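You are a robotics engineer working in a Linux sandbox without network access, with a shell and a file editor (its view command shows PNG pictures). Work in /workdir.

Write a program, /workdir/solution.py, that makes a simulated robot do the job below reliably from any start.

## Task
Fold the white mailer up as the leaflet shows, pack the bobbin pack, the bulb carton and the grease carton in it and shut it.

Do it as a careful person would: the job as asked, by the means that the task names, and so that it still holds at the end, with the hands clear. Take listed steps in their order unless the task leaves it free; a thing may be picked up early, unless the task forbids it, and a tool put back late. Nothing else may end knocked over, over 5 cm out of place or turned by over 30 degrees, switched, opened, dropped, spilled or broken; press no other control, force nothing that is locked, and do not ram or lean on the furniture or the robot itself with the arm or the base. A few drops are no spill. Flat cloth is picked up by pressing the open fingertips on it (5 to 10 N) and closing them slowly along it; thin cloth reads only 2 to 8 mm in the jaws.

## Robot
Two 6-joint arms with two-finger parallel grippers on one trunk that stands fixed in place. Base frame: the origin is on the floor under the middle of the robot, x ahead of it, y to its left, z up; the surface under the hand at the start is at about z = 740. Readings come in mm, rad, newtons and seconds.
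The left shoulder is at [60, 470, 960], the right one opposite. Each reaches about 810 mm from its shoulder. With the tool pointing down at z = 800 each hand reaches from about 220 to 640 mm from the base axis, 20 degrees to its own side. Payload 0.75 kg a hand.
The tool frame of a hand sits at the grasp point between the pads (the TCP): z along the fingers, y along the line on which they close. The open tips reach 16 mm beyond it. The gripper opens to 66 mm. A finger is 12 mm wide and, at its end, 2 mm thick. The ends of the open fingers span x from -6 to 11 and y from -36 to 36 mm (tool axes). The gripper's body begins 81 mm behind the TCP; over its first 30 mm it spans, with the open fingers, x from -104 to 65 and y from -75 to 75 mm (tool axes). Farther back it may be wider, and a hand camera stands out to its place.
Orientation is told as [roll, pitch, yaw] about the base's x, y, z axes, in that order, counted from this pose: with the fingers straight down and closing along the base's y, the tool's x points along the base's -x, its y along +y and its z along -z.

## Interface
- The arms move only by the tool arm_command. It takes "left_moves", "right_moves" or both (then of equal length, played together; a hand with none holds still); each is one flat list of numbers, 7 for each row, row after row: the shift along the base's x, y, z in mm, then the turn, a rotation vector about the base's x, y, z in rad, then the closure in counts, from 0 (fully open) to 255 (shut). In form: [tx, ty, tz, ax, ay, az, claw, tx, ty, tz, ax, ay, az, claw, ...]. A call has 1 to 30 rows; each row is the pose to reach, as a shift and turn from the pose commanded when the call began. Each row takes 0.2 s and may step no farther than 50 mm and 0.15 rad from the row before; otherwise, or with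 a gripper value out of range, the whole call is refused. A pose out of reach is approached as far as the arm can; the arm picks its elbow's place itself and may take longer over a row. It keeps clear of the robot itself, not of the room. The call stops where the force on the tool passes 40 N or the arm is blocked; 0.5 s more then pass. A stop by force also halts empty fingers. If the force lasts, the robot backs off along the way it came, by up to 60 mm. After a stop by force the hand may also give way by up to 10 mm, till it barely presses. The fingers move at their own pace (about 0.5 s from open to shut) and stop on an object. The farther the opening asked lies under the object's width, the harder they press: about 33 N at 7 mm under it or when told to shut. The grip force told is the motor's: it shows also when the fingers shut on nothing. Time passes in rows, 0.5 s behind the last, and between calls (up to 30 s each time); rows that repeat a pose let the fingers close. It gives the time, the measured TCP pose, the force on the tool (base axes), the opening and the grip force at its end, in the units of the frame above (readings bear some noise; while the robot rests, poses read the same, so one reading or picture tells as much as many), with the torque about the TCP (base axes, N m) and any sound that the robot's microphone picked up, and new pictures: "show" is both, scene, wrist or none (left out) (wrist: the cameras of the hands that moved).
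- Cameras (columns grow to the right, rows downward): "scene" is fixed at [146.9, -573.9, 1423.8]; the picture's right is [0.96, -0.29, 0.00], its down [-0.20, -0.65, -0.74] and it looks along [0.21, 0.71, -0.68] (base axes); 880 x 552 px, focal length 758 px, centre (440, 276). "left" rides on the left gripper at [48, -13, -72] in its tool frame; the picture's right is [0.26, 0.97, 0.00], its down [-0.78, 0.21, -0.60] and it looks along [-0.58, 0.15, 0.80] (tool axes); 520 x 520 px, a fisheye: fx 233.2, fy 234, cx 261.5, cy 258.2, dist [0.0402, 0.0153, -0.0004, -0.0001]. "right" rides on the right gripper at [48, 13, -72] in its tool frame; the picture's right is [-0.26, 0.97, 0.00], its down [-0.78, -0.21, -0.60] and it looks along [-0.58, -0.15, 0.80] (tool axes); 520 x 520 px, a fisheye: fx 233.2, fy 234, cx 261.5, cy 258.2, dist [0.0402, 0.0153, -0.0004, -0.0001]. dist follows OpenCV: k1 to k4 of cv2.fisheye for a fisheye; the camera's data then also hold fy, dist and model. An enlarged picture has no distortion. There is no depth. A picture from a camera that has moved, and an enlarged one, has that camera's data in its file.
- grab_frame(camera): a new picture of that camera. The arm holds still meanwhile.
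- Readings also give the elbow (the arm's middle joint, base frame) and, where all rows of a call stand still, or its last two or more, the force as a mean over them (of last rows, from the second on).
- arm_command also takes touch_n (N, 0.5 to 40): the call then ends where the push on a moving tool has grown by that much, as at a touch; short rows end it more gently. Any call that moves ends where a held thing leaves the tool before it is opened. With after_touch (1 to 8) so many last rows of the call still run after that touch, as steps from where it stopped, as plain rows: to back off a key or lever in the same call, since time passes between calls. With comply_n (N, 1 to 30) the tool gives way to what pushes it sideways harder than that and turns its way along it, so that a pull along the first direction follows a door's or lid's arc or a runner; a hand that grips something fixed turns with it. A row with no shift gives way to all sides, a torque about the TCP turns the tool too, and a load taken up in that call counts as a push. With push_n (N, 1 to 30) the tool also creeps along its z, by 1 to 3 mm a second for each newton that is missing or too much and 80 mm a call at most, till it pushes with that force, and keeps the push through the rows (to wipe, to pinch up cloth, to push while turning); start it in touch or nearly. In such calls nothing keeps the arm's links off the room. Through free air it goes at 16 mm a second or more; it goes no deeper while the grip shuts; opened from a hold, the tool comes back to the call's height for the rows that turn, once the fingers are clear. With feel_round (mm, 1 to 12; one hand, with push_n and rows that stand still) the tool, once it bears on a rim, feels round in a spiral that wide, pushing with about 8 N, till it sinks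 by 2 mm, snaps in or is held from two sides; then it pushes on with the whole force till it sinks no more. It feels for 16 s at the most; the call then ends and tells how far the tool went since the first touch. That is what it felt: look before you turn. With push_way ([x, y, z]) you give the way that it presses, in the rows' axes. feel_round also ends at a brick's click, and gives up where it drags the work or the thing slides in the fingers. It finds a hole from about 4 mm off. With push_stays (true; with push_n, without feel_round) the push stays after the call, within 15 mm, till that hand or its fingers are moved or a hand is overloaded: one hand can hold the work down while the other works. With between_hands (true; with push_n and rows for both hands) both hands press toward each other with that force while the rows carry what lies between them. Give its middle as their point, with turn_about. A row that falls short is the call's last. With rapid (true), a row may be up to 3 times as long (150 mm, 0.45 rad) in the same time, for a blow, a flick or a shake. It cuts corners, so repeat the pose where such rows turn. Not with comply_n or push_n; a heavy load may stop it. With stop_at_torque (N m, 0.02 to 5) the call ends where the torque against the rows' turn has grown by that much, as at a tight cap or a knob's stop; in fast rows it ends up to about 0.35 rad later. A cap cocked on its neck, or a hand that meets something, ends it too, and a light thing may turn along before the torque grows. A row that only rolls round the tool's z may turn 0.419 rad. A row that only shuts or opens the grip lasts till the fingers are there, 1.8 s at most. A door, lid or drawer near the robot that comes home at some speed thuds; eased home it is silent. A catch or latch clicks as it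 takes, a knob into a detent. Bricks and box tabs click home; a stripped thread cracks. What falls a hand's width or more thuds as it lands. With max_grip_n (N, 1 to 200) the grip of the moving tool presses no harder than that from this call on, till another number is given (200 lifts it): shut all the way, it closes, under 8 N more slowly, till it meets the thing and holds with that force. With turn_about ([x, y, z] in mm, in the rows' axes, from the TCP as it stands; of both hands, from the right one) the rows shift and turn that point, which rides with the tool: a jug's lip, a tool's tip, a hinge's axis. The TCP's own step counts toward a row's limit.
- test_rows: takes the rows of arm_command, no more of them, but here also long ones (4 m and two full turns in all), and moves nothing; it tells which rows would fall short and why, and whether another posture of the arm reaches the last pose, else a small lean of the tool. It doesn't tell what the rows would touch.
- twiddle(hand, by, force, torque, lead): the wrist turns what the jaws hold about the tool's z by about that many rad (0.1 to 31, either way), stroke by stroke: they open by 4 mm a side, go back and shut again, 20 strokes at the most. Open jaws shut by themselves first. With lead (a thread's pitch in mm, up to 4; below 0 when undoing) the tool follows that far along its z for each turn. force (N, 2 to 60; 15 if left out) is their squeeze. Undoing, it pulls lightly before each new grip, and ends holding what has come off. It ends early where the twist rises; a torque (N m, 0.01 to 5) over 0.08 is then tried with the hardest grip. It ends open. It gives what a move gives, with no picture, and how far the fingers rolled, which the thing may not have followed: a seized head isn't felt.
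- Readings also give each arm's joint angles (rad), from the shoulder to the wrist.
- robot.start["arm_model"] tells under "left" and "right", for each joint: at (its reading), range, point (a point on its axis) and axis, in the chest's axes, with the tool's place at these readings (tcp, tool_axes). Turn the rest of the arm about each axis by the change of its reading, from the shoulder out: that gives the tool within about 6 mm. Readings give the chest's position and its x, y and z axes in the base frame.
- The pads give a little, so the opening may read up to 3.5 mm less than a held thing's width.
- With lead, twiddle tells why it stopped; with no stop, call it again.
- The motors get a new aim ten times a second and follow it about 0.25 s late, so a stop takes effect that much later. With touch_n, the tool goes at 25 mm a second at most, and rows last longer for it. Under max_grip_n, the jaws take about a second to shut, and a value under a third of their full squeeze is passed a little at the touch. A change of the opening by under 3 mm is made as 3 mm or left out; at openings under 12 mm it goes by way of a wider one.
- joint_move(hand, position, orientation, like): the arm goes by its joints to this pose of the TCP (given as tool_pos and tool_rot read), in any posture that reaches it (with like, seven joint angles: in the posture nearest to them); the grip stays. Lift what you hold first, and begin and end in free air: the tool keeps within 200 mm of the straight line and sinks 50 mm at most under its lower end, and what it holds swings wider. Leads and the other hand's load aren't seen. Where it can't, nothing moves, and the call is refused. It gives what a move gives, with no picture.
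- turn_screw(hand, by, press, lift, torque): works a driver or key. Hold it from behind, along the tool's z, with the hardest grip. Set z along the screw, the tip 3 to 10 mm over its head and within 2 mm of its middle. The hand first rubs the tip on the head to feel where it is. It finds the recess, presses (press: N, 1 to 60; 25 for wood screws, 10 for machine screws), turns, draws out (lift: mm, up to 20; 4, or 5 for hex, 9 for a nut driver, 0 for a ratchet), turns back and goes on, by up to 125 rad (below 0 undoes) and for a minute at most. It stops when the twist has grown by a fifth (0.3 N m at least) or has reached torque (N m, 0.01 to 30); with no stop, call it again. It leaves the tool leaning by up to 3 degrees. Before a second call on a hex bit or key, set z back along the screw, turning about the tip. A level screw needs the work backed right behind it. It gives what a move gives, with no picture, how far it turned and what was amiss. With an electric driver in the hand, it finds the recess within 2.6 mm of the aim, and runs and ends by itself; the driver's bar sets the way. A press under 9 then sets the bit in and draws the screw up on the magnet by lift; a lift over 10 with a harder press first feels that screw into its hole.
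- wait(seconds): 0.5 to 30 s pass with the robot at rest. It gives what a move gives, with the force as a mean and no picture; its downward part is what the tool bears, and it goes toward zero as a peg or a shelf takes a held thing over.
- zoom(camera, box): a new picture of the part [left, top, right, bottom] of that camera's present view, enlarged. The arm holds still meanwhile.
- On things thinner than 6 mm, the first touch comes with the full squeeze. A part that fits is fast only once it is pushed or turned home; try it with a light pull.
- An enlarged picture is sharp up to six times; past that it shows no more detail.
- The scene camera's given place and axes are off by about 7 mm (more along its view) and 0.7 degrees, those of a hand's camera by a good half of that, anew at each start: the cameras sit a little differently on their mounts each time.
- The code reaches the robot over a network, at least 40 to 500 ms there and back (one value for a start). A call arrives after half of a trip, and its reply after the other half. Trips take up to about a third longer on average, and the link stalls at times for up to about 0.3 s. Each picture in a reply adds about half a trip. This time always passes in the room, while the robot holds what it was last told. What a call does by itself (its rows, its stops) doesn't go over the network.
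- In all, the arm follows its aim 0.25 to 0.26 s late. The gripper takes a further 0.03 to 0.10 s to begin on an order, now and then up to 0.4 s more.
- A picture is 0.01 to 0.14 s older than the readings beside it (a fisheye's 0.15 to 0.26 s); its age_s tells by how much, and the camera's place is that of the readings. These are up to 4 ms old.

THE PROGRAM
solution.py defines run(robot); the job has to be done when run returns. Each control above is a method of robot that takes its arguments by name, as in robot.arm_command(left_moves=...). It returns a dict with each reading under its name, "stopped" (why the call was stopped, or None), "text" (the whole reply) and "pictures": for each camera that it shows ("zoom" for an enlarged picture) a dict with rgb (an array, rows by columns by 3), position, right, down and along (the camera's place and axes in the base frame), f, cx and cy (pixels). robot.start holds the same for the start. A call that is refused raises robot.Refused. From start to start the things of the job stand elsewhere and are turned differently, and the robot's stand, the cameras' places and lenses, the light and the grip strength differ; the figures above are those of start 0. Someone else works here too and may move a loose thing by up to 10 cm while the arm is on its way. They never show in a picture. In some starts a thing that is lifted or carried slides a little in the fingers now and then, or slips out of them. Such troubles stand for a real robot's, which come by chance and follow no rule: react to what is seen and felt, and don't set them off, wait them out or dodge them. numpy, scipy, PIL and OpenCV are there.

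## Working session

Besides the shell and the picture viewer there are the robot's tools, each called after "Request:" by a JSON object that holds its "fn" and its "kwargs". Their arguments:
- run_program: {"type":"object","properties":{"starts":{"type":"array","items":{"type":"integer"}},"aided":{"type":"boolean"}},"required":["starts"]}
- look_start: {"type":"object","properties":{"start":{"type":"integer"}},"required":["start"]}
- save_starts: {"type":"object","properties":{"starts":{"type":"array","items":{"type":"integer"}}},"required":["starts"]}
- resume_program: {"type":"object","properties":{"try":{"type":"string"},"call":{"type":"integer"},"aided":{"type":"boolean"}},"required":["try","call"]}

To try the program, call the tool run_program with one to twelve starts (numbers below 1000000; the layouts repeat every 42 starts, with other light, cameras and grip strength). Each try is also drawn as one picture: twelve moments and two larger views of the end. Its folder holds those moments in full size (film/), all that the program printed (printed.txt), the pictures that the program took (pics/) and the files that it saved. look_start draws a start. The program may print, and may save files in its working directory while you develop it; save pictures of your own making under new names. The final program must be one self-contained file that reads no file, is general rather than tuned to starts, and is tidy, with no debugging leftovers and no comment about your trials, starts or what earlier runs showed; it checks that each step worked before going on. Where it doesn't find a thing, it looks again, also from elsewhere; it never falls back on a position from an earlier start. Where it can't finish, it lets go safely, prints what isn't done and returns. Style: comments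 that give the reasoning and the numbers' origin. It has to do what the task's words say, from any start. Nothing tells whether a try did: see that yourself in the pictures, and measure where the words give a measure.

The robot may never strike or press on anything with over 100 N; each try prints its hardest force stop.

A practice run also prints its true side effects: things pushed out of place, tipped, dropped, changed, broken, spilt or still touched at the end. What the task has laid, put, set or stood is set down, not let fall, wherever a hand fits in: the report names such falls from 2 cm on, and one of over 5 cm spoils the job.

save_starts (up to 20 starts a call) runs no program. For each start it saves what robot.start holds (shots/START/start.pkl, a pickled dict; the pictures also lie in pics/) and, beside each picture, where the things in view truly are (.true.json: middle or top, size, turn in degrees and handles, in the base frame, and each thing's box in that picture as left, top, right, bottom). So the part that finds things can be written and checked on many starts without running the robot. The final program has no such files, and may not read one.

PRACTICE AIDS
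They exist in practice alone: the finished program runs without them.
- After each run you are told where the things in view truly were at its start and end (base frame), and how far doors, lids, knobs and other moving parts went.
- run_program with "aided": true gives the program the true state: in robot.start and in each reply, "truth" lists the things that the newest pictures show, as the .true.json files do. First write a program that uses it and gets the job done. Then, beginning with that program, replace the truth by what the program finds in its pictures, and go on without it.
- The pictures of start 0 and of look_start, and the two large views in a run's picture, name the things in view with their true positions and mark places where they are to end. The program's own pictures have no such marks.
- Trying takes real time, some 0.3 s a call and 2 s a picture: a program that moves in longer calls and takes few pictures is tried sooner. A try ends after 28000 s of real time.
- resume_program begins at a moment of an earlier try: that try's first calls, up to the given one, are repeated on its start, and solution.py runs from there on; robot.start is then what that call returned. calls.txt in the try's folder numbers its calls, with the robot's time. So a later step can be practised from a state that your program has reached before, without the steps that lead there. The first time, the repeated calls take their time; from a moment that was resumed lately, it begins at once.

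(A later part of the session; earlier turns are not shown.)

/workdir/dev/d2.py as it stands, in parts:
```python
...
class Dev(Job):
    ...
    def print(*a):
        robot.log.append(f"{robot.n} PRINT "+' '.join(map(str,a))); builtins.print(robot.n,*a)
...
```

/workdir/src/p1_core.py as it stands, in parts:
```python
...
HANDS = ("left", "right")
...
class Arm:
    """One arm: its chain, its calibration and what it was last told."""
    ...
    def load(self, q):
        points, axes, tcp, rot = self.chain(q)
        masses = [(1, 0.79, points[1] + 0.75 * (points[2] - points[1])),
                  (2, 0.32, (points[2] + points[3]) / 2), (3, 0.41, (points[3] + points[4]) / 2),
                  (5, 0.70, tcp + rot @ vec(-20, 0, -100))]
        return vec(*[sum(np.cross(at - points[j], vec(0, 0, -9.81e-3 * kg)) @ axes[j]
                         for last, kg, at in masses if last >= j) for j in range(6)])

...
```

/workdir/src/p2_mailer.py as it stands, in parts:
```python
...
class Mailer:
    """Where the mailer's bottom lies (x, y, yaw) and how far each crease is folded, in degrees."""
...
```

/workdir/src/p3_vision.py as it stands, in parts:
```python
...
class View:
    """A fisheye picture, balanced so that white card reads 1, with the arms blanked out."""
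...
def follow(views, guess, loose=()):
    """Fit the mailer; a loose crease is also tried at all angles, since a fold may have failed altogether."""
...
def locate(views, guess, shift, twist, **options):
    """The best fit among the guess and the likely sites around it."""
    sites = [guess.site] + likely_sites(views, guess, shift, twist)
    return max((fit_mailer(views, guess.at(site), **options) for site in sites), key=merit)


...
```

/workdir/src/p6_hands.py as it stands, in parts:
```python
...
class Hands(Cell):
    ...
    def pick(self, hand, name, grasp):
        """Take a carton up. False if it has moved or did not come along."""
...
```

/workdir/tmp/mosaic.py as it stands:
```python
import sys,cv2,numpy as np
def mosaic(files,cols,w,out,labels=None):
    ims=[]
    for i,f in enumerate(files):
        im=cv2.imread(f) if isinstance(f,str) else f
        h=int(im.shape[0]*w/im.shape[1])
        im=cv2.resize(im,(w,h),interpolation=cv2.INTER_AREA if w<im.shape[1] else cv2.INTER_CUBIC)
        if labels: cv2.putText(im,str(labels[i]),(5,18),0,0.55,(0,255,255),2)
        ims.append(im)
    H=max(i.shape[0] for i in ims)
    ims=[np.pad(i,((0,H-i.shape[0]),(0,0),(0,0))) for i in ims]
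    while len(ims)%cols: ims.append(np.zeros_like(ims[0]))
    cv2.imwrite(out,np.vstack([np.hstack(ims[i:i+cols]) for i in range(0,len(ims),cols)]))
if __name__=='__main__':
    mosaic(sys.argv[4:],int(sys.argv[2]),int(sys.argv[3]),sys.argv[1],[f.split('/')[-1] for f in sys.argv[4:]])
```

```bash
cd /workdir; cat src/p1_core.py
```

```text
from collections import namedtuple
from contextlib import suppress
from functools import partial
from itertools import chain

import cv2
import numpy as np
from scipy.optimize import least_squares, minimize
from scipy.spatial import cKDTree
from scipy.spatial.transform import Rotation

HANDS = ("left", "right")
X, Y, Z = np.eye(3)


# ---------------------------------------------------------------- geometry

def vec(*values):
    return np.array(values, float)


def unit(v):
    return np.asarray(v, float) / np.linalg.norm(v)


def turn(v):
    """Rotation matrix of a rotation vector (Rodrigues)."""
    angle = np.sqrt(v[0] * v[0] + v[1] * v[1] + v[2] * v[2])
    if angle < 1e-12:
        return np.eye(3)
    k = np.array([[0, -v[2], v[1]], [v[2], 0, -v[0]], [-v[1], v[0], 0]]) / angle
    return np.eye(3) + np.sin(angle) * k + (1 - np.cos(angle)) * (k @ k)


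def about(axis, degrees):
    return turn(unit(axis) * np.radians(degrees))


def cos(degrees):
    return np.cos(np.radians(degrees))


def sin(degrees):
    return np.sin(np.radians(degrees))


def compass(degrees):
    return vec(cos(degrees), sin(degrees), 0)


def rotvec(matrix):
    return Rotation.from_matrix(matrix).as_rotvec()


def tool_axes(reading):
    """Columns: the tool's x, y, z for a [roll, pitch, yaw] reading."""
    return Rotation.from_euler("xyz", reading).as_matrix() @ np.diag([-1.0, 1.0, -1.0])


def camera_axes(picture):
    axes = np.column_stack([picture[k] for k in ("right", "down", "along")])
    return Rotation.from_matrix(axes).as_matrix()


def pointing(way, side):
    """Tool axes with the fingers along `way` and the camera toward `side`."""
    z = unit(way)
    x = unit(side - z * (z @ side))
    return np.column_stack([x, np.cross(z, x), z])


def leaning(azimuth, lean, camera):
    """Tool axes of a hand whose body leans toward one compass direction and has its camera toward another."""
    return pointing(-Z - np.tan(np.radians(lean)) * compass(azimuth), compass(camera))


# ---------------------------------------------------------------- arms

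class Unfinished(Exception):
    """A step has not worked."""


JOINTS = [0, 1, 3, 4, 5, 6]      # the third of the seven readings is a dummy
TIP = vec(2.3, 0, 16)
WRIST = vec(0, 0, -199.75)
SLACK = vec(4.7, 2, 9, 3.2, 2.8, 6.3) * 1e-3
LOADED_SLACK = vec(0, 0.56, 0, 0, 0, 0)
SAG = vec(5.5, 2.75, 2.9, 11.5, 11.5, 14) * 1e-3
ROW_TURN = 0.11
REACH = 585
HAND_LENGTH = 216
Goal = namedtuple("Goal", "tip rot gap push", defaults=[np.zeros(3)])

# The hand's shape, measured in pictures of one hand taken by the other: cross sections
# (distance behind the fingertips, x from, x to, y from, y to) in tool axes.
FINGER = [(0, -5.2, 5.2, 0, 1.5), (54, -25, 14, 5, 25), (56, -26, 25, 5, 26), (76, -31, 25, 7, 26), (92, -21, 15, 7, 26)]
BLOCKS = [[(90, -40, 25, -78, 78), (120, -40, 25, -78, 78)],          # the fingers' rail
          [(110, -118, -30, -27, 27), (160, -118, -30, -27, 27)],     # the unused depth camera
          [(120, -32, 32, -34, 34), (240, -32, 32, -34, 34)],         # motors
          [(88, 25, 65, -25, 25), (112, 25, 65, -25, 25)]]            # the fisheye


def solid(front, back):
    """Points that fill the piece between two cross sections."""
    points = []
    for t in np.linspace(0, 1, 2 + int((back[0] - front[0]) / 12)):
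        depth, x0, x1, y0, y1 = vec(*front) * (1 - t) + vec(*back) * t
        points += [(x, y, -depth) for x in np.linspace(x0, x1, 2 + int((x1 - x0) / 20))
                   for y in np.linspace(y0, y1, 2 + int((y1 - y0) / 20))]
    return np.array(points)


FINGER_PIECES = [solid(*pair) for pair in zip(FINGER, FINGER[1:])]
BLOCK_PIECES = [solid(*pair) for pair in BLOCKS]
BALL = 40 * np.vstack([np.eye(3), -np.eye(3)])


def hand_pieces(tip, rot, gap):
    """The hand as a list of convex clouds of points; the fisheye comes last."""
    fingers = [(piece + Y * gap / 2) * (1, side, 1) for side in (1, -1) for piece in FINGER_PIECES]
    return [piece @ rot.T + tip for piece in fingers + BLOCK_PIECES]


class Arm:
    """One arm: its chain, its calibration and what it was last told."""

    def __init__(self, name, start):
        model = start["arm_model"][name]
        chest = vec(*start["chest position"])
        self.name = name
        self.rest = vec(*model["at"])[JOINTS]
        self.limits = np.array(model["range"])[JOINTS]
        self.points = np.array(model["point"])[JOINTS] + chest
        self.axes = np.array([unit(model["axis"][j]) for j in JOINTS])
        self.tcp = vec(*model["tcp"]) + chest
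        self.frame = Rotation.from_matrix(np.array(model["tool_axes"]).T).as_matrix()
        self.offsets = np.zeros(6)       # true joint angles less the readings
        self.mount = np.zeros(6)         # the camera's shift and turn, in its own axes
        self.white = None                # how white card looks to the camera
        self.gap = start[name + "_grip_width"]
        self.push = np.zeros(3)
        self.q = self.rest.copy()
        self.read(start)
        self.lag = np.zeros(6)           # where in its slack each joint's command stands
        self.order = self.q + self.sag(self.q)
        self.aim = self.q.copy()         # where the last path was to end
        picture = start["pictures"][name]
        _, _, tcp, rot = self.chain(self.q)
        self.lens = (rot.T @ (picture["position"] - tcp), rot.T @ camera_axes(picture))

    def chain(self, q):
        """Joint points, joint axes, TCP and tool axes at the angles q."""
        rot, shift = np.eye(3), np.zeros(3)
        points, axes = np.empty((6, 3)), np.empty((6, 3))
        for j in range(6):
            points[j], axes[j] = rot @ self.points[j] + shift, rot @ self.axes[j]
            rot = rot @ turn(self.axes[j] * (q[j] - self.rest[j]))
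            shift = points[j] - rot @ self.points[j]
        return points, axes, rot @ self.tcp + shift, rot @ self.frame

    def solve(self, tcp, rot, q):
        """Joint angles near q for a TCP pose, or None."""
        for _ in range(40):
            points, axes, at, now = self.chain(q)
            miss = np.r_[(tcp - at) / 200, rotvec(rot @ now.T)]
            if np.abs(miss).max() < 2e-5:
                return q
            jac = np.vstack([np.cross(axes, at - points).T / 200, axes.T])
            step = np.linalg.solve(jac.T @ jac + 1e-6 * np.eye(6), jac.T @ miss)
            q = q + step * min(1, 0.3 / np.abs(step).max())
        return None

    def load(self, q):
        points, axes, tcp, rot = self.chain(q)
        masses = [(1, 0.79, points[1] + 0.75 * (points[2] - points[1])),
                  (2, 0.32, (points[2] + points[3]) / 2), (3, 0.41, (points[3] + points[4]) / 2),
                  (5, 0.70, tcp + rot @ vec(-20, 0, -100))]
        return vec(*[sum(np.cross(at - points[j], vec(0, 0, -9.81e-3 * kg)) @ axes[j]
                         for last, kg, at in masses if last >= j) for j in range(6)])

    def sag(self, q, push=None):
        """How far each joint's command must lie ahead to bear the arm and to push."""
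        torque = -self.load(q)
        if push is not None:
            points, axes, tcp, rot = self.chain(q)
            torque += np.cross(axes, tcp + rot @ TIP - points) @ push / 1000
        return SAG * torque

    def read(self, reply):
        """Joint angles from the TCP reading, which is finer than their own."""
        coarse = vec(*reply[self.name + "_joint angles"])[JOINTS]
        points, axes, tcp, rot = self.chain(coarse)
        miss = vec(*reply[self.name + "_tool_pos"]) - tcp
        jac = np.cross(axes, tcp - points).T
        self.q = coarse + jac.T @ np.linalg.solve(jac @ jac.T + 100 * np.eye(3), miss)
        self.width = reply[self.name + "_grip_width"]
        self.force = vec(*reply[self.name + "_wrist_force"])

    def pose(self, q=None):
        """True place of the fingertips and true tool axes."""
        _, _, tcp, rot = self.chain((self.q if q is None else q) + self.offsets)
        return tcp + rot @ TIP, rot

    def links(self, q):
        """Points along the middle of the upper arm and of the forearm, which are about 80 mm thick."""
        joints = self.chain(q + self.offsets)[0]
        return np.vstack([np.linspace(a, b, 10) for a, b in (joints[1:3], joints[2:5:2])])

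    def reach(self, target, lever, q):
        """Turn the first three joints of q till the point `lever` of the tool is on the target."""
        q = q.copy()
        for _ in range(40):
            points, axes, tcp, rot = self.chain(q + self.offsets)
            at = tcp + rot @ lever
            if np.abs(target - at).max() < 0.01:
                return q
            step = np.linalg.lstsq(np.cross(axes[:3], at - points[:3]).T, target - at, rcond=None)[0]
            q[:3] += step * min(1, 0.3 / np.abs(step).max())
        raise Unfinished(f"the {self.name} arm cannot reach {np.round(target)}")

    def angles(self, tip, rot):
        """Joint readings that put the fingertips there, with the elbow up and the wrist unwound."""
        q = self.reach(tip + rot @ (WRIST - TIP), WRIST, self.rest)
        q[3:] = -self.offsets[3:]
        _, axes, _, straight = self.chain(q + self.offsets)
        sense = np.sign(axes[3] @ straight[:, 2])
        q[3:] += Rotation.from_matrix(straight.T @ rot).as_euler("ZYZ") * vec(sense, 1, sense)
        q = self.reach(tip, TIP, q)
        if (q < self.limits[:, 0]).any() or (q > self.limits[:, 1]).any():
            raise Unfinished(f"the {self.name} arm's joints do not allow the pose at {np.round(tip)}")
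        return q

    def camera(self, q, offsets=None, mount=None):
        """True place and axes of the hand's camera."""
        offsets = self.offsets if offsets is None else offsets
        mount = self.mount if mount is None else mount
        _, _, tcp, rot = self.chain(q + offsets)
        return tcp + rot @ (self.lens[0] + self.lens[1] @ mount[:3]), rot @ self.lens[1] @ turn(mount[3:])

    def leg(self, old_q, old, q, new, count, straight):
        """Steps of (angles, gap, push) from one goal to the next.

        The wrist's joints turn evenly, which never winds one up; with `straight` the others keep the tips on a line.
        """
        steps = []
        for t in np.arange(1, count + 1) / count:
            between = old_q + t * (q - old_q)
            if straight:
                between = self.reach(old.tip + t * (new.tip - old.tip), TIP, between)
            steps.append((between, old.gap + t * (new.gap - old.gap), old.push + t * (new.push - old.push)))
        return steps

    def cut(self, old_q, old, q, new, pace):
        """How many rows a leg needs, and whether it can go straight without stretching the arm."""
        try:
            angles, straight = [step[0] for step in self.leg(old_q, old, q, new, 8, True)], True
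            if max(self.span(between) for between in angles) > max(REACH, self.span(old_q) + 5, self.span(q) + 5):
                raise Unfinished("stretched")
        except Unfinished:
            angles, straight = np.linspace(old_q, q, 9)[1:], False
        angles = np.array([old_q, *angles])
        stride = np.linalg.norm(np.diff([self.pose(between)[0] for between in angles], axis=0), axis=1).max()
        swing = np.abs(np.diff(angles, axis=0)).sum(1).max()
        return max(1, 8 * stride / pace, 8 * swing / ROW_TURN, np.linalg.norm(new.push - old.push) / 5), straight

    def span(self, q):
        """The wrist's distance from the shoulder."""
        points, _, tcp, rot = self.chain(q)
        return np.linalg.norm(tcp + rot @ WRIST - points[1])

    def rows(self, steps):
        """Rows of one call that lead the joints through (angles, gap, push) steps."""
        _, _, tcp0, rot0 = self.chain(self.order)
        rows = []
        for q, gap, push in steps:
            ahead = self.sag(q, push)
            strain, slack = ahead - self.sag(q), SLACK + LOADED_SLACK * np.abs(ahead)
            self.lag = np.clip(self.lag + 8 * (q - self.aim), -slack, slack)
            self.lag = np.where(np.abs(strain) > slack, slack * np.sign(strain), self.lag)
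            self.aim, self.gap, self.push = q, gap, push
            self.order = q + ahead + self.lag
            _, _, tcp, rot = self.chain(self.order)
            claw = np.clip(255 * (1 - gap / 66), 0, 255)
            rows += [*(tcp - tcp0), *rotvec(rot @ rot0.T), round(claw)]
        return [float(v) for v in rows]

    def take_stock(self, before):
        """After a free move: the command is whatever explains the readings."""
        sag = self.sag(self.q)
        slack = SLACK + LOADED_SLACK * np.abs(sag)
        driven = (np.abs(self.q - before) > 3e-3) & (np.abs(self.lag) >= 0.9 * slack)
        self.lag = np.where(driven, self.lag, np.clip(self.order - sag - self.q, -slack, slack))
        self.aim, self.push = self.q.copy(), np.zeros(3)
        self.order = self.q + sag + self.lag


class Rig:
    """Both arms, moved along paths of (fingertip place, tool axes, gap)."""

    def __init__(self, robot):
        self.robot = robot
        self.arms = {name: Arm(name, robot.start) for name in HANDS}
        self.reply, self.clicks = robot.start, 0

    def note(self, reply):
        self.reply = reply
        self.clicks += str(reply.get("heard")).count("click")
        for arm in self.arms.values():
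            arm.read(reply)

    def plan(self, paths, pace, touching):
        """Cut the paths into rows of at most `pace` mm; the hands keep in step."""
        plans = {name: [] for name in paths}
        last = {name: (arm.aim, Goal(*arm.pose(arm.aim), arm.gap, arm.push)) for name, arm in self.arms.items()}
        for k in range(max(map(len, paths.values()))):
            goals = {name: path[min(k, len(path) - 1)] for name, path in paths.items()}
            ends = {name: (self.arms[name].angles(goal.tip, goal.rot), goal) for name, goal in goals.items()}
            if touching and any(np.abs(ends[name][0] - last[name][0]).max() > 1.8 for name in paths):
                raise Unfinished("the wrist would have to unwind in the middle of the work")
            cuts = {name: self.arms[name].cut(*last[name], *ends[name], pace) for name in paths}
            count = int(np.ceil(max(rows for rows, _ in cuts.values()) - 0.01))
            for name, steps in plans.items():
                steps += self.arms[name].leg(*last[name], *ends[name], count, cuts[name][1])
            last = ends
        return plans

    def move(self, pace=28, touching=False, **options):
        """Follow left= and right= paths. Unless `touching`, the hands end in free air. False if a grip is lost."""
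        paths = {name: options.pop(name) for name in HANDS if name in options}
        paths = {name: path if isinstance(path, list) else [path] for name, path in paths.items()}
        plans = self.plan(paths, pace, touching)
        for first in range(0, len(next(iter(plans.values()))), 30):
            before = {name: dict(vars(self.arms[name])) for name in plans}
            rows = {name + "_moves": self.arms[name].rows(steps[first:first + 30]) for name, steps in plans.items()}
            try:
                self.note(self.robot.arm_command(**rows, **options))
            except self.robot.Refused as refusal:
                for name in plans:
                    vars(self.arms[name]).update(before[name])
                raise Unfinished(f"a move was refused ({refusal})") from refusal
            stopped = self.reply["stopped"] or "out of reach" * ("out of reach" in self.reply["text"])
            if stopped or not touching:
                for name in plans:
                    self.arms[name].take_stock(before[name]["q"])
            if "held thing left" in stopped:
                return False
            if stopped:
                raise Unfinished(f"a move was cut short ({stopped[:70]})")
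        return True

    def settle(self, within=0.8, tries=4, **goals):
        """Nudge the hands onto their goals."""
        for _ in range(tries):
            off = {name: goal for name, goal in goals.items()
                   if np.linalg.norm(self.arms[name].pose()[0] - goal[0]) > within}
            if not off:
                break
            self.move(**off)

    def look(self, name):
        """A picture by one hand's camera, with both arms blanked out."""
        self.seen = self.robot.grab_frame(camera=name)
        return View(self.seen["pictures"][name], self.arms[name], self.arms.values())
```

```bash
cd /workdir; cat src/p2_mailer.py src/p5_cell.py
```

```text
# ---------------------------------------------------------------- the mailer

TABLE = 740.0
CARD = 3.0
LEFT, RIGHT = -1, 1


def mirrored(half):
    return half + [(-x, y) for x, y in half[::-1]]


# The flat blank, traced from rectified pictures: x to its right, y toward its lid, from the middle of its bottom.
# name: (the panel it hangs on, a point of its crease, the way it points when flat, outline anticlockwise)
PANELS = {
    "base": (None, (0, 0), None, mirrored([(83.3, -54), (83.3, 54)])),
    "front": ("base", (0, -54), -Y, mirrored([(0, -95.5), (7.4, -98.6), (10.5, -106), (80, -106), (80, -54)])),
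    "back": ("base", (0, 54), Y, mirrored([(80, 54), (80, 107)])),
    "lid": ("back", (0, 107), Y, mirrored([(72.3, 107), (72.3, 211.5)])),
    "flap": ("lid", (0, 211.5), Y, mirrored([(67.3, 211.5), (67.3, 236), (65.6, 244.4), (60.9, 251.6), (53.7, 256.3),
                                             (45.3, 258)])),
}
EAR = [(80, 56.5), (126, 56.5), (129.3, 60), (129.3, 88), (104.5, 102.2), (80, 104.2)]
for _side in (LEFT, RIGHT):
    for _name, _parent, _x, _outline in [
            ("front ear", "front", 80, [(x, -y) for x, y in EAR[::-1]]),
            ("back ear", "back", 80, EAR),
            ("outer", "base", 83.3, [(83.3, -55), (136.4, -55), (136.4, 55), (83.3, 55)]),
            ("top", ("outer", _side), 136.4, [(136.4, -51.2), (143.1, -51.2), (143.1, 51.2), (136.4, 51.2)]),
            ("inner", ("top", _side), 143.1, [(143.1, -51), (193.4, -47.6), (193.4, -38), (196.2, -38), (196.2, -18),
                                              (193.4, -18), (193.4, 18), (196.2, 18), (196.2, 38), (193.4, 38),
                                              (193.4, 47.6), (143.1, 51)]),
            ("wing", "lid", 72.3, [(72.3, 109.3), (80, 110.3), (88.5, 114.7), (100, 126), (108.7, 138.6), (115.7, 154),
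                                   (115.7, 189.4), (72.3, 204.2)])]:
        PANELS[_name, _side] = (_parent, (_side * _x, 0), _side * X, [(_side * x, y) for x, y in _outline[::_side]])
NAMES = list(PANELS)
HINGES = NAMES[1:]
FLAT = dict.fromkeys(HINGES, 0.1)        # how far the creases of the unfolded blank may be off


def title(name):
    return f"{'left' if name[1] == LEFT else 'right'} {name[0]} panel" if isinstance(name, tuple) else f"{name} panel"


def lineage(name):
    return [] if name is None else [name] + lineage(PANELS[name][0])


CARRIES = np.array([[hinge in lineage(name) for hinge in HINGES] for name in NAMES])
GRID, CORNER = 0.5, vec(-200, -110)      # a chart of the blank that tells which panel a point is on
CHART = np.full((750, 800), -1, np.int32)
for _k, _panel in enumerate(PANELS.values()):
    cv2.fillPoly(CHART, [np.round((np.array(_panel[3]) - CORNER) / GRID).astype(np.int32)], _k)


def panel_at(points):
    cells = np.round((points - CORNER) / GRID).clip(0, (799, 749)).astype(int)
    return CHART[cells[..., 1], cells[..., 0]]


def trace_edges():
    """Points 4 mm apart on all outlines: place, outward normal, panel, and whether the card is cut there."""
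    found = []
    for k, panel in enumerate(PANELS.values()):
        corners = np.array(panel[3], float)
        for a, b in zip(corners, np.roll(corners, -1, axis=0)):
            count = int(np.linalg.norm(b - a) / 4)
            for t in (np.arange(count) + 0.5) / count:
                point, out = a + t * (b - a), unit(b - a)[::-1] * (1, -1)
                found.append(((*point, CARD / 2), (*out, 0), k, panel_at(point + 0.9 * out) < 0))
    return map(np.array, zip(*found))


EDGE_POINT, EDGE_OUT, EDGE_PANEL, EDGE_CUT = trace_edges()
FACE_POINT = np.array([(x, y, CARD / 2) for x in range(-196, 197, 7) for y in range(-105, 258, 7)])
FACE_POINT = FACE_POINT[panel_at(FACE_POINT[:, :2]) >= 0]


class Mailer:
    """Where the mailer's bottom lies (x, y, yaw) and how far each crease is folded, in degrees."""

    def __init__(self, x, y, yaw, folds=()):
        self.site, self.origin, self.rot = vec(x, y, yaw), vec(x, y, TABLE), about(Z, yaw)
        self.folds = {**dict.fromkeys(HINGES, 0.0), **dict(folds)}

    def at(self, site):
        return Mailer(*site, self.folds)

    def bent(self, folds):
        return Mailer(*self.site, {**self.folds, **folds})

    def nudged(self, change):
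        return Mailer(*self.site + change[:3], {n: self.folds[n] + c for n, c in zip(HINGES, change[3:])})

    def world(self, points):
        return np.asarray(points, float) @ self.rot.T + self.origin

    def local(self, points):
        return (points - self.origin) @ self.rot

    def goal(self, tip, rot, gap, push=(0, 0, 0)):
        return Goal(self.world(tip), self.rot @ rot, gap, self.rot @ push)

    def frames(self):
        """Rotations and shifts that take the panels from the flat blank to their places in the room."""
        frames = {"base": (self.rot, self.origin)}
        for name in HINGES:
            parent, crease, way, _ = PANELS[name]
            rot, shift = frames[parent]
            own, crease = turn(vec(way[1], -way[0], 0) * np.radians(self.folds[name])), vec(*crease, CARD / 2)
            frames[name] = rot @ own, shift + rot @ (crease - own @ crease)
        return map(np.array, zip(*frames.values()))

    def placed(self, points, panels):
        rots, shifts = self.frames()
        return np.einsum("nij,nj->ni", rots[panels], points) + shifts[panels]

    def outline(self):
        return self.placed(EDGE_POINT[EDGE_CUT], EDGE_PANEL[EDGE_CUT])

    def cloud(self):
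        return np.vstack([self.outline(), self.placed(FACE_POINT, panel_at(FACE_POINT[:, :2]))])


# ---------------------------------------------------------------- getting about and looking

LOOKOUTS = [(260, -100), (130, -220), (380, -60)]


def hand_of(side):
    return HANDS[side == RIGHT]


def side_of(hand):
    return RIGHT if hand == "right" else LEFT


class Cell:
    """The robot with all that it knows of the room, and moves that keep clear of it."""

    def __init__(self, robot):
        self.robot, self.rig = robot, Rig(robot)
        self.arms = self.rig.arms
        self.box = self.table = None
        self.cartons, self.sittings = {}, []

    def gauge(self, hand, without=(), load=None, mailer=None):
        """A function of joint angles and gap: the room that is left round that arm, in mm.

        The need grows from nothing at the fingertips to 14 mm at the hand's body. `load` is a held thing, in tool axes.
        """
        arm, other = self.arms[hand], self.arms[hand_of(-side_of(hand))]
        things = {**self.cartons, "mailer": mailer or self.box}
        clouds = [thing.cloud() for name, thing in things.items() if thing and name not in without]
        tree = cKDTree(np.vstack([vec(0, 0, 0), *clouds, *([self.table.board] if self.table else [])]))
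        partner = hand_pieces(*other.pose(), other.width) + [BALL + point for point in other.links(other.q)]
        partner = cKDTree(np.zeros((1, 3)) if "partner" in without else np.vstack(partner))

        def room(q, gap):
            tip, rot = arm.pose(q)
            own = np.vstack(hand_pieces(0, np.eye(3), gap) + ([] if load is None else [load]))
            points = np.vstack([own @ rot.T + tip, arm.links(q)[12:]])
            need = np.r_[np.clip(-0.13 * own[:, 2] - 1, 0, 14), [55] * 8]
            slab = points[:, ::2] - SLAB
            free = np.minimum.reduce([tree.query(points, distance_upper_bound=90)[0], points[:, 2] - TABLE + 4,
                                      partner.query(points, distance_upper_bound=110)[0] - 12,
                                      np.linalg.norm(slab.clip(0), axis=1) + slab.max(1).clip(None, 0)])
            return (free - need).min()
        return room

    def ease(self, hand, goals, room):
        """The least room along some goals; nearness to a stretched arm, a straight wrist or a joint's end counts too."""
        arm, least = self.arms[hand], np.inf
        for goal in goals:
            try:
                q = arm.angles(goal.tip, goal.rot)
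            except Unfinished:
                return -np.inf
            joints = min(q[4] - 0.25, (q - arm.limits[:, 0]).min(), (arm.limits[:, 1] - q).min())
            least = min(least, (REACH + 10 - arm.span(q)) / 2, 60 * joints, room(q, goal.gap))
        return least

    def here(self, hand):
        arm = self.arms[hand]
        return Goal(*arm.pose(arm.aim), arm.gap)

    def travel(self, hand, goal, without=(), load=None, pace=28):
        """Take a hand through free air to a goal, by the shortest of some detours that leaves room."""
        arm, room, aside = self.arms[hand], self.gauge(hand, without, load), -side_of(hand) * Y
        ends = [(arm.aim, self.here(hand)), (arm.angles(goal.tip, goal.rot), goal)]
        tight = [room(q, end.gap) for q, end in ends]

        def spare(a, b):
            """Room beyond the 8 mm wanted on the way, or beyond what the ends themselves have."""
            rows, straight = arm.cut(*a, *b, 12)
            return min(room(q, gap) + 1 - min(8, *(t + 60 * np.abs(q - end[0]).sum() for t, end in zip(tight, ends)))
                       for q, gap, _ in arm.leg(*a, *b, int(rows) + 1, straight))

        def exits(q, end):
            back, found = -end.rot[:, 2], [(0, (q, end))]
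            for way in (40 * Z, 100 * Z, 200 * Z, 80 * back, 80 * back + 120 * Z, 120 * aside + 60 * Z,
                        100 * aside - 80 * X + 120 * Z, 150 * aside - 60 * X + 240 * Z):
                moved = end._replace(tip=end.tip + way)
                if self.ease(hand, [moved], room) > 0:
                    found.append((np.linalg.norm(way), (arm.angles(moved.tip, moved.rot), moved)))
            return found

        best, known = (spare(*ends), []), {}
        if best[0] < 0:
            outs, ins = exits(*ends[0]), exits(*ends[1])
            for _, i, k in sorted((a[0] + b[0], i, k) for i, a in enumerate(outs) for k, b in enumerate(ins))[1:]:
                out, into = outs[i][1], ins[k][1]
                for key, leg in (((0, i), (ends[0], out)), ((1, k), (into, ends[1]))):
                    if key not in known:
                        known[key] = spare(*leg)
                least = min(known[0, i], known[1, k])
                if least > best[0]:
                    best = max(best, (min(least, spare(out, into)), [out[1], into[1]]), key=lambda way: way[0])
                if best[0] >= 0:
                    break
        if best[0] < -9:
            raise Unfinished(f"the {hand} hand has no free way to {np.round(goal.tip)}")
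        self.rig.move(**{hand: best[1] + [goal]}, pace=pace)

    def withdraw(self, hand):
        """Out of the other hand's way, on its own side."""
        side, room = side_of(hand), self.gauge(hand)
        goals = [Goal(vec(x, 60 - side * out, TABLE + up), leaning(-90 * side, 12, 180), 66)
                 for x, out, up in ((330, 320, 190), (330, 360, 240), (290, 400, 280))]
        goal = max(goals, key=lambda goal: min(10, self.ease(hand, [goal], room)))
        if np.linalg.norm(self.here(hand).tip - goal.tip) > 15:
            self.travel(hand, goal)

    def give_way(self, hand):
        """Get the other hand out of this one's way."""
        self.withdraw(hand_of(-side_of(hand)))

    # Goals below are tuples (tip, axes, gap[, push]) in the mailer's own frame.

    def fly(self, hand, goal, **options):
        self.travel(hand, self.box.goal(*goal), **options)

    def go(self, hand, *goals, **options):
        return self.rig.move(**{hand: [self.box.goal(*goal) for goal in goals]}, **options)

    def settle(self, hand, goal):
        self.rig.settle(**{hand: self.box.goal(*goal)})

    def at(self, hand):
        return self.box.local(self.arms[hand].pose()[0])

    def axes(self, hand):
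        return self.box.rot.T @ self.arms[hand].pose()[1]

    def choose(self, hand, paths, without=(), enough=4):
        """The first of some paths that leaves enough room, else the roomiest."""
        room = self.gauge(hand, without)
        return max(paths, key=lambda path: min(enough, self.ease(hand, [self.box.goal(*g) for g in path], room)))

    def sweep(self, paths, chunk=3, pace=6, most=14):
        """Follow paths against a load, in short pieces; what a soft arm falls short by is added to the next piece."""
        bias = {hand: np.zeros(3) for hand in paths}
        for first in range(0, max(map(len, paths.values())), chunk):
            pieces = {hand: path[first:first + chunk] for hand, path in paths.items()}
            self.rig.move(**{hand: [self.box.goal(g[0] + bias[hand], *g[1:]) for g in piece]
                             for hand, piece in pieces.items()}, pace=pace, touching=True)
            for hand, piece in pieces.items():
                bias[hand] += 0.7 * (piece[-1][0] - self.at(hand))
                bias[hand] *= min(1, most / np.linalg.norm(bias[hand]))

    def lookout(self, y=(260, -100), leans=(0, 32)):
        """Views of the whole table from high up, first down at its front edge, then ahead at the leaflet."""
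        views = []
        for lean in leans:
            goals = {hand: Goal(vec(300, across, 1050), leaning(180, lean, 180), 0) for hand, across in zip(HANDS, y)}
            for hand in sorted(HANDS, key=lambda hand: -self.ease(hand, [goals[hand]], self.gauge(hand))):
                if self.ease(hand, [goals[hand]], self.gauge(hand)) > -5:
                    self.travel(hand, goals[hand])
            views += [self.rig.look(hand) for hand in HANDS]
        return views

    def viewpoints(self, hand, count):
        """Poses that show the blank with the joints set as differently as can be."""
        arm, room, options = self.arms[hand], self.gauge(hand), []
        target = self.box.world((0, 50, 0))
        if hand == "right":
            target[1] = min(target[1], 130)
        for azimuth, lean in [(0, 0)] + [(a, lean) for lean in (22, 42) for a in range(0, 360, 30)]:
            for camera in range(0, 360, 45):
                rot = leaning(azimuth, lean, camera)
                sight = rot @ unit((-0.3, 0, 1))         # between the camera's axis and the fingers
                for height in (180, 250) if sight[2] < -0.6 else ():
                    goal = Goal(target + sight * height / sight[2] - rot @ (arm.lens[0] - TIP), rot, 66)
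                    if goal.tip[2] > TABLE + 70 and self.ease(hand, [goal], lambda q, gap: room(q, gap) - 30) > 8:
                        options.append((arm.angles(goal.tip, rot), goal))
                        break
        options = [(q, goal) for q, goal in options if abs(q[3]) < 2.2]
        if not options:
            return []
        spread = np.array([q for q, _ in options]) * (3, 3, 3, 1, 2, 0.7)
        picks = [np.linalg.norm(spread - spread.mean(0), axis=1).argmin()]
        while len(picks) < min(count, len(spread)):
            picks.append(np.linalg.norm(spread[:, None] - spread[picks], axis=2).min(1).argmax())
        return [options[k][1] for k in sorted(picks, key=lambda k: spread[k, 5])]

    def sit(self, view, wobble):
        """Add a picture of the flat blank to those that the arms are calibrated by."""
        fit = locate([view], self.box, 36, 6, loose=FLAT, wobble=wobble)
        good = fit.hits.sum() > max(50, 0.6 * fit.tries.sum())
        if good:
            self.sittings[-1][1].extend(fit.matches)
        return good

    def portray(self, count=7):
        """Picture the flat blank from all sides with both hands, and calibrate the arms anew."""
        good = []
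        for hand in HANDS:
            self.give_way(hand)
            for goal in self.viewpoints(hand, count):
                self.travel(hand, goal)
                good.append(self.sit(self.rig.look(hand), 2))
            whites = [view.white for _, matches in self.sittings for view, *_ in matches if view.arm.name == hand]
            self.arms[hand].white = np.median(whites, axis=0) if whites else None
        box, self.blur, settings = calibrate(self.arms, self.sittings)
        if np.mean(good) < 0.6 or self.blur > 1:
            self.sittings.pop()
            raise Unfinished("the pictures of the flat mailer do not agree")
        self.adopt(box, settings)

    def adopt(self, box, settings):
        self.box = box
        for arm, own in zip(self.arms.values(), settings):
            arm.offsets, arm.mount = own[:6], own[6:]

    def survey(self):
        """Find the blank, calibrate the arms on it, and map the table and the cartons."""
        for across in LOOKOUTS:
            views = self.lookout(across)
            fit = max((locate([view], Mailer(380, 190, -90), 180, 180, loose=FLAT, wobble=3) for view in views[:3]), key=merit)
            if merit(fit) > 50:
                break
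        else:
            raise Unfinished("the flat mailer is not in sight")
        self.box = Mailer(*fit.mailer.site)
        self.sittings = [(self.box, [])]
        for view in views:
            self.sit(view, 3)
        self.adopt(*calibrate(self.arms, self.sittings)[::2])
        self.table = Table(views, self.box)
        self.portray()
        self.table = Table(views, self.box)
        self.find_cartons(CARTONS, views)

    def find_cartons(self, names, views=()):
        """Find cartons on the table, in the given views or else in new ones from several places."""
        missing = list(names)
        for across in (None, *LOOKOUTS):
            views = self.lookout(across) if across else views
            for name in list(missing):
                found = fit_carton(views, name)
                if found and found[1] > 0.4:
                    self.cartons[name] = found[0]
                    missing.remove(name)
            if not missing:
                return
        raise Unfinished(f"the {missing[0]} is not in sight")
```

```bash
cd /workdir; cat src/p4_room.py; cat tmp/t32.py; cat tmp/dry.py; ls runs | tail -12; du -sh runs; df -h /workdir | tail -1
```

```text
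# ---------------------------------------------------------------- the table and the cartons

CELL = 4
GROUND = np.stack(np.meshgrid(np.arange(120, 900, CELL), np.arange(-480, 620, CELL), TABLE, indexing="ij"), -1)[:, :, 0]
SLAB = (181, 838)                # the robot's own plate reaches this far forward and this high
BOARD = (35, 330)                # the leaflet leans back by so many degrees and is so tall


class Table:
    """The table's front and right edges and the foot of the leaflet, from views of the whole top."""

    def __init__(self, views, mailer):
        covered = cv2.dilate((panel_at(mailer.local(GROUND)[..., :2]) >= 0).astype(np.uint8), np.ones((7, 7)))
        charts = []
        for view in views:
            pixels = view.project(GROUND)
            red, green, blue = np.moveaxis(sample(view.rgb, pixels) + 0.01, 2, 0)
            seen = (sample(view.open, pixels) > 0) & (covered == 0)
            charts.append(np.where(seen, np.log(red * red / (green * blue)), np.nan))
        # The top's redness is above 0.4; floor and walls lie at least 0.12 lower, white paper 0.3 lower.
        charts, xs, ys = np.array(charts), GROUND[:, 0, 0], GROUND[0, :, 1]
        self.right = self.edge(charts[:, (xs > mailer.site[0] - 50) & (xs < 700)].swapaxes(1, 2), ys, mailer.site[1])
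        self.front = self.edge(charts[:, :, (ys > self.right + 15) & (ys < 350)], xs, mailer.site[0])
        self.find_leaflet(charts)

    @staticmethod
    def edge(charts, places, start):
        """Going down the charts' rows from `start`: the first that is table on one side only."""
        inner, outer = charts[:, 4:], charts[:, :-4]
        asked = (inner > 0.3) & np.isfinite(outer)
        share = ((inner - outer > 0.06) & asked).sum((0, 2)) / np.maximum(asked.sum((0, 2)), 40)
        rows = np.flatnonzero((share > 0.6) & (places[2:-2] < start))
        return places[2:-2][rows[rows > rows[-1] - 5]].mean() if len(rows) else places[0]

    def find_leaflet(self, charts):
        """Its foot is the longest straight border with table before it and paper behind it."""
        near, far = charts[:, :-4], charts[:, 4:]
        border = GROUND[2:-2][((near > 0.3) & (near < 1) & (far < 0.4 * near) & (far > -0.15)).any(0)]
        border = border[border[:, 1] > self.right]
        votes = []
        for yaw in range(-45, 46):
            counts = np.convolve(np.histogram(border @ about(Z, yaw)[:, 0], np.arange(0, 1200, 4))[0], np.ones(3), "same")
            votes.append((counts.max(), yaw, 4 * counts.argmax() + 2))
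        count, yaw, far = max(votes)
        self.board = np.zeros((0, 3))
        self.foot = None
        if count > 100:                  # three cells deep and over 130 mm long
            back, along, _ = about(Z, yaw).T
            ends = np.percentile(border[np.abs(border @ back - far) < 6] @ along, (1, 99)) + (-8, 8)
            self.foot = back, along, far, ends
            self.board = np.array([back * (far + up * sin(BOARD[0])) + along * s + Z * (TABLE + up * cos(BOARD[0]))
                                   for s in np.arange(*ends, 10) for up in range(0, BOARD[1], 10)])

    def before_leaflet(self, points):
        """How far points on the table are from the leaflet and the stand behind it."""
        if self.foot is None:
            return np.full(points.shape[:-1], 1000.0)
        back, along, far, ends = self.foot
        return np.maximum(far - points @ back, np.maximum(ends[0] - points @ along, points @ along - ends[1]))

    def margin(self, points):
        """How far points on the table are from its edges and from the leaflet."""
        return np.minimum(self.before_leaflet(points),
                          np.minimum(points[..., 0] - max(self.front, SLAB[0]), points[..., 1] - self.right))


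# name: (width, length, height), and the test for its print in a balanced picture
CARTONS = {
    "bobbin pack": ((48, 70, 17), lambda r, g, b: (b > 1.25 * r) & (b > 1.08 * g)),
    "grease carton": ((28, 80, 20), lambda r, g, b: (g > 1.12 * r) & (g > 1.02 * b)),
    "bulb carton": ((26, 62, 26), lambda r, g, b: r * r > 2.8 * g * b),
}
CUBE = np.array([(x, y, z) for x in (-0.5, 0.5) for y in (-0.5, 0.5) for z in (0, 1)])
COMPASS = np.array([(cos(a), sin(a)) for a in range(0, 360, 60)])
Spot = namedtuple("Spot", "view camera middle scale corner score shown")


class Carton(namedtuple("Carton", "name x y yaw size floor", defaults=[TABLE])):
    """A carton as it lies; `size` is its extent across (the way of `yaw`), along and up."""

    def world(self, points):
        return points * self.size @ about(Z, self.yaw).T + (self.x, self.y, self.floor)

    def cloud(self):
        steps = [np.linspace(0, 1, 2 + int(length / 7)) for length in self.size]
        return self.world(np.stack(np.meshgrid(*steps), -1).reshape(-1, 3) - (0.5, 0.5, 0))


def printed(view, name):
    return CARTONS[name][1](*np.moveaxis(view.rgb, 2, 0)) & (view.rgb.max(2) > 0.12) & (view.open > 0)


def spot_carton(view, name, floor):
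    """A carton's rough place in one view, and a cut-out that tells how much each pixel speaks for it."""
    size, own = CARTONS[name][0], printed(view, name)
    count, labels, stats, middles = cv2.connectedComponentsWithStats(cv2.dilate(own.astype(np.uint8), np.ones((7, 7))))
    areas = np.bincount(labels[own], minlength=count)
    for k in np.argsort(-areas)[:3]:
        middle = view.on_plane(middles[k], floor + size[2] / 2)
        scale = view.picture["f"] / np.linalg.norm(middle - view.camera()[0])      # pixels per mm
        if 150 < middle[0] < 850 and areas[k] > max(25, 0.12 * size[0] * size[1] * scale ** 2):
            break
    else:
        return None
    low, high = (np.clip(middles[k] + way * 85 * scale, 0, 520).astype(int) for way in (-1, 1))
    cut = np.s_[low[1]:high[1], low[0]:high[0]]
    rgb, shown = view.rgb[cut] + 0.01, view.open[cut] > 0
    tint = np.log(rgb[..., ::2] / rgb[..., 1:2])
    tan = shown & (view.kind[cut] < 0) & ~own[cut]
    score = np.where((view.hue[cut] < 0.07) & (rgb[..., 1] > 0.55), 0.6, 0)          # the label
    if tan.any():
        score[np.linalg.norm(tint - np.median(tint[tan], axis=0), axis=2) < 0.12] = -1      # the table, lit or shaded
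    cv2.fillConvexPoly(score, cv2.convexHull(np.argwhere((own & (labels == k))[cut])[:, ::-1].astype(np.int32)), 0.6)
    for other in CARTONS:
        score[printed(view, other)[cut]] = 1 if other == name else -1
    score = cv2.morphologyEx(score, cv2.MORPH_CLOSE, np.ones((5, 5)))                # print blurs into tan at its rims
    return Spot(view, view.camera(), middle, scale, low, (score * shown).astype(np.float32), shown)


def fit_carton(views, name, floor=TABLE):
    """Lay a carton's outline over its pixels in each view. Gives it, and how well it fits (1 at best), or None."""
    spots = [spot for spot in (spot_carton(view, name, floor) for view in views) if spot]
    if not spots:
        return None
    middle = max(spots, key=lambda spot: (spot.score == 1).sum()).middle
    spots = [spot for spot in spots if np.linalg.norm(spot.middle - middle) < 50]

    def covered(place, lying):
        """The score and the area inside the outline, in square mm."""
        corners, total = Carton(name, *place, lying, floor).world(CUBE), np.zeros(2)
        for spot in spots:
            inside = np.zeros(spot.score.shape, np.uint8)
            hull = cv2.convexHull(((spot.view.project(corners, spot.camera) - spot.corner) * 16).astype(np.int32))
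            cv2.fillConvexPoly(inside, hull, 255, cv2.LINE_AA, 4)
            total += vec(np.vdot(inside, spot.score), inside.sum()) / 255 / spot.scale ** 2
        return total

    fits = []
    # A carton that has fallen may lie on its side; its broad face is the likelier.
    for odds, order in ((1, (0, 1, 2)), (0.88, (2, 1, 0))):
        lying = vec(*CARTONS[name][0])[list(order)]
        place = max(((middle[0] + dx, middle[1] + dy, yaw) for dx, dy in [(0, 0), *(7 * COMPASS)]
                     for yaw in range(0, 180, 15)), key=lambda place: covered(place, lying)[0])
        simplex = place + np.vstack([np.zeros(3), np.diag([4, 4, 8])])
        fit = minimize(lambda place: -covered(place, lying)[0], place, method="Nelder-Mead",
                       options={"initial_simplex": simplex, "xatol": 0.3, "fatol": 3})
        fits.append((-odds * fit.fun, Carton(name, *fit.x, lying, floor), -fit.fun / covered(fit.x, lying)[1]))
    return max(fits, key=lambda fit: fit[0])[1:]
from lib2 import *
def crest2(side,gap=0,lid=0,flap=0,x=42,r=28,lean=68):
    crease = LID_HINGE + LID_LENGTH * spoke(90 + lid); folded = about(X, lid + flap)
    return crease + folded @ (side * x, 0, r), folded @ pointing(-vec(side * sin(lean), 0, cos(lean)), Z), gap
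J=fake(LID_SITE,{**OPEN_BOX,('wing',RIGHT):88,('wing',LEFT):88},foot=620)
for side in (RIGHT,):
 h=hand_of(side)
 for x,r,lean in ((42,28,68),(46,32,60),(44,30,50),(36,32,50),(36,32,42),(26,32,50)):
  print(x,r,lean)
  for lid,flap,gap in ((0,0,36),(0,104,0),(48,58,0),(28,58,30)):
      J.box=J.box.bent({'flap':flap,'lid':lid}); g=crest2(side,gap,lid,flap,x,r,lean)
      try: q=np.degrees(J.arms[h].angles(*J.box.goal(*g)[:2])).round()
      except Unfinished: q=None
      w=why(J,h,g,5); print('  ',lid,flap,q,' | '.join(x for x in w.split(' | ') if 'flap' not in x)[:90])
print('deep left')
for x,r,lean in ((0,16,68),(10,20,68),(-10,18,62),(25,22,45),(30,20,35)):
      J.box=J.box.bent({'flap':0,'lid':0,('wing',LEFT):0}); g=crest2(LEFT,0,0,0,-x,r,lean); put(J,'left',g); w=why(J,'left',g,5)
      print(x,r,lean,np.degrees(J.arms['left'].q).round(),' | '.join(x for x in w.split(' | ') if 'flap' not in x)[:90],[ [s for s in why(J,'right',wing_push(RIGHT,a),30).split(' | ') if 'other' in s][0] for a in (0,90,150)])
"""Kinematic dry run of the whole job: margins to joint limits, span, room."""
from lib2 import *
import collections
LIM=dict(lim=10,span=8,q5=16,room=-3)
class Dry(Job):
    def __init__(s,n,seed,noise=1):
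        super().__init__(FakeRobot(n)); s.r=r=np.random.default_rng(seed); s.noise=noise; s.rec=collections.defaultdict(lambda:dict()); s.robot.wait=lambda **k:None; s.calls=0; s.acts=[]; s.info={}
        T=things(n); t=T['white mailer']; s.box=Mailer(*t['centre'][:2],t['yaw']); s.T=T
        for a in s.arms.values(): a.offsets=np.radians(r.normal(size=6)*(1,.6,.6,2,2,2))*noise
        s.rig.move=s.move; s.rig.settle=lambda **k:None; s.rig.reply={h+'_torque':[0,0,0] for h in HANDS}; s.rig.look=lambda h:None; s.watch=True
    def move(s,pace=28,touching=False,**o):
        paths={h:(o[h] if isinstance(o[h],list) else [o[h]]) for h in HANDS if h in o}
        fr=sys._getframe(1)
        while fr.f_code.co_name in('move','go','settle','fly','travel','sweep','bear','<listcomp>','unhold'): fr=fr.f_back
        tag=s.tag+':'+fr.f_code.co_name; free=sys._getframe(1).f_code.co_name=='travel'
        plans=s.rig.plan(paths,pace,touching); s.calls+=1
        for h,steps in plans.items():
            a=s.arms[h]; room=s.gauge(h,['mailer',*s.cartons]) if s.watch else None
            for q,gap,push in steps[::-3]:
                m=dict(lim=np.degrees(min((q-a.limits[:,0]).min(),(a.limits[:,1]-q).min())),span=600-a.span(q))
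                if not free: m['q5']=np.degrees(q[4])
                if room: m['room']=room(q,gap)
                R=s.rec[tag+':'+h[0]]
                for k,v in m.items():
                    if v<R.get(k,1e9):
                        R[k]=v
                        if v<LIM[k]: s.info[tag+':'+h[0],k]=f"q{np.degrees(q).round()}@{s.box.local(a.pose(q)[0]).round()} {s.box.site.round()}"+(why(s,h,Goal(*a.pose(q),gap),1,['mailer',*s.cartons]) if k=='room' else '')
            a.q=a.aim=steps[-1][0]; a.gap=steps[-1][1]; a.width=max(a.gap,2.5); a.push=steps[-1][2]
        if fr.f_code.co_name=='lock_wall': s.rig.clicks+=2
        return True
    def see(s,*h,loose=(),search=0):
        b=s.box; s.box=b.at(b.site+s.r.normal(size=3)*(1.2,1.2,.6)*s.noise).bent({k:b.folds[k]+s.r.normal()*3*s.noise for k in loose})
        if s.pinch: side,tip,rot=s.pinch; s.pinch=side,s.box.local(b.world(tip)),s.box.rot.T@b.rot@rot
    def portray(s,count=7): pass
    def holds(s,h,c): return True
    def find_cartons(s,names,views=()):
        for n in names: s.cartons[n]=s.cartons[n]._replace(x=s.last[0],y=s.last[1])
    def haul(s,h,l,there): s.last=(there.x,there.y); s.acts.append(f'{s.tag}H{h[0]}-{there.name[:3]}'); return super().haul(h,l,there)
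    def shift(s,h,g,there): s.acts.append(f'{s.tag}S{h[0]}-{there.name[:3]}'); return super().shift(h,g,there)
    def carry(s,site,up=4):
        if 9<int(s.tag)<13: s.acts.append(f'{s.tag}C{site[1]:.0f}')
        return super().carry(site,up)
    def put(s,a,g): s.last=g.tip; return super().put(a,g)
    def survey(s):
        import lay; s.table=lay.table(s.n); s.cartons=lay.cartons(s.n); s.lookout()
    def go_all(s,last=99):
        global fit_carton
        import lib2; lib2.fit_carton=lambda v,name,floor=740:(s.cartons[name],1)
        for k,(name,step,cr) in list(enumerate(s.steps()))[:last]:
            s.tag=str(k); step[0](*step[1:])
def dry(n,seed,last=99,noise=1):
    J=Dry(n,seed,noise); J.n=n; err=''
    try: J.go_all(last)
    except Unfinished as e: err=f'{J.tag}: {e}'
    return J,err
if __name__=='__main__':
    verbose='-v' in sys.argv
    for n in map(int,[a for a in sys.argv[1:] if a!='-v']):
        t0=time.time(); J,err=dry(n,n)
        print(n,J.calls,f'{time.time()-t0:.0f}s',err,'|',' '.join(('\n   ' if verbose else '')+f"{t} {k}{v:.0f}"+(' '+J.info[t,k].replace('. ',' ').replace('  ',' ') if verbose else '') for t,m in J.rec.items() for k,v in m.items() if v<LIM[k] and 'nip_wing' not in t),flush=True)
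089_start39
090_start39
091_start39
092_start0
092_start2
092_start4
093_start0
093_start1
093_start2
093_start38
093_start4
093_start7
2.1G	runs
/dev/vda        252G  3.8G   78G   5% /
```

```bash
cd /workdir; cat >> tmp/lib2.py <<'E'
def iter_sees(d,white=None,pick=None):
    st,D=pickle.load(open(f'/workdir/runs/{d}/sees.pkl','rb'))
    for e in D:
        if pick and not pick(e): continue
        e=dict(e); arms={h:Arm(h,st) for h in HANDS}; V=[]
        for h in HANDS:
            c=e['cal'][h]; arms[h].offsets,arms[h].mount=c[:2]; arms[h].white=white[h] if white else c[2]
        for h,pic,S in e['V']:
            for n,s in S.items(): arms[n].q,arms[n].width=s
            V.append(View(pic,arms[h],arms.values()))
        e['V']=V; e['run']=d; e['G']=Mailer(*e['guess'][0],e['guess'][1]); e['T']=Mailer(*e['true'][0],{**e['guess'][1],**e['true'][1]}); yield e
E
cat > tmp/t30.py <<'E'
from lib2 import *
for r in sys.argv[1:]:
  W=None
  if os.environ.get('W'):
    ws={h:[] for h in HANDS}
    for e in iter_sees(r,pick=lambda e:e['n']<240):
      for v in e['V']: ws[v.arm.name].append(v.white)
    W={h:np.median(ws[h],axis=0) for h in HANDS}; print('#',r,W,e['cal']['left'][2],e['cal']['right'][2])
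  for e in iter_sees(r,W,lambda e:e['tag']!='review' and (not os.environ.get('TAG') or e['tag'] in os.environ['TAG'])):
    k=e['k']; f=locate(e['V'],e['G'],k['search'],k['search']/2) if k.get('search') else follow(e['V'],e['G'],k.get('loose',()))
    err=f.mailer.site-e['T'].site; h,t=f.hits.sum(),f.tries.sum()
    print(e['run'][-7:],e['n'],e['tag'],''.join(v.arm.name[0] for v in e['V']),int(h),int(t),round(h/max(t,1),2),*err.round(1),flush=True)
E
cd tmp; export OMP_NUM_THREADS=1 OPENBLAS_NUM_THREADS=1; time W=1 timeout 300 python3 t30.py 093_start38 
```

```text
# 093_start38 {'left': array([246.6, 241.5, 230.7], dtype=float32), 'right': array([240. , 217. , 195.8], dtype=float32)} [254.8 254.8 250.4] [254.5 251.1 237.7]
start38 116 drag l 122 129 0.95 -1.8 -0.1 -0.5
start38 129 drag l 134 136 0.99 -1.6 1.0 -0.5
start38 131 drag l 250 257 0.97 -1.7 0.8 -0.6
start38 142 drag l 235 253 0.93 -1.9 0.8 -0.6
start38 190 take_wing l 119 126 0.94 0.8 1.2 -0.1
start38 195 take_wing lr 207 223 0.93 2.0 0.8 0.2
start38 217 nip_wing lr 154 166 0.93 1.8 0.9 -0.0
start38 232 start_back_wall lr 222 224 0.99 1.1 0.8 0.4
start38 235 drag r 124 131 0.95 1.2 0.5 0.3
start38 252 drag r 123 128 0.96 0.7 0.6 0.3
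start38 268 drag r 120 131 0.92 1.7 0.7 0.1
start38 285 drag r 119 130 0.92 0.5 0.6 0.4
real	0m13.199s
user	0m8.397s
sys	0m0.284s
```

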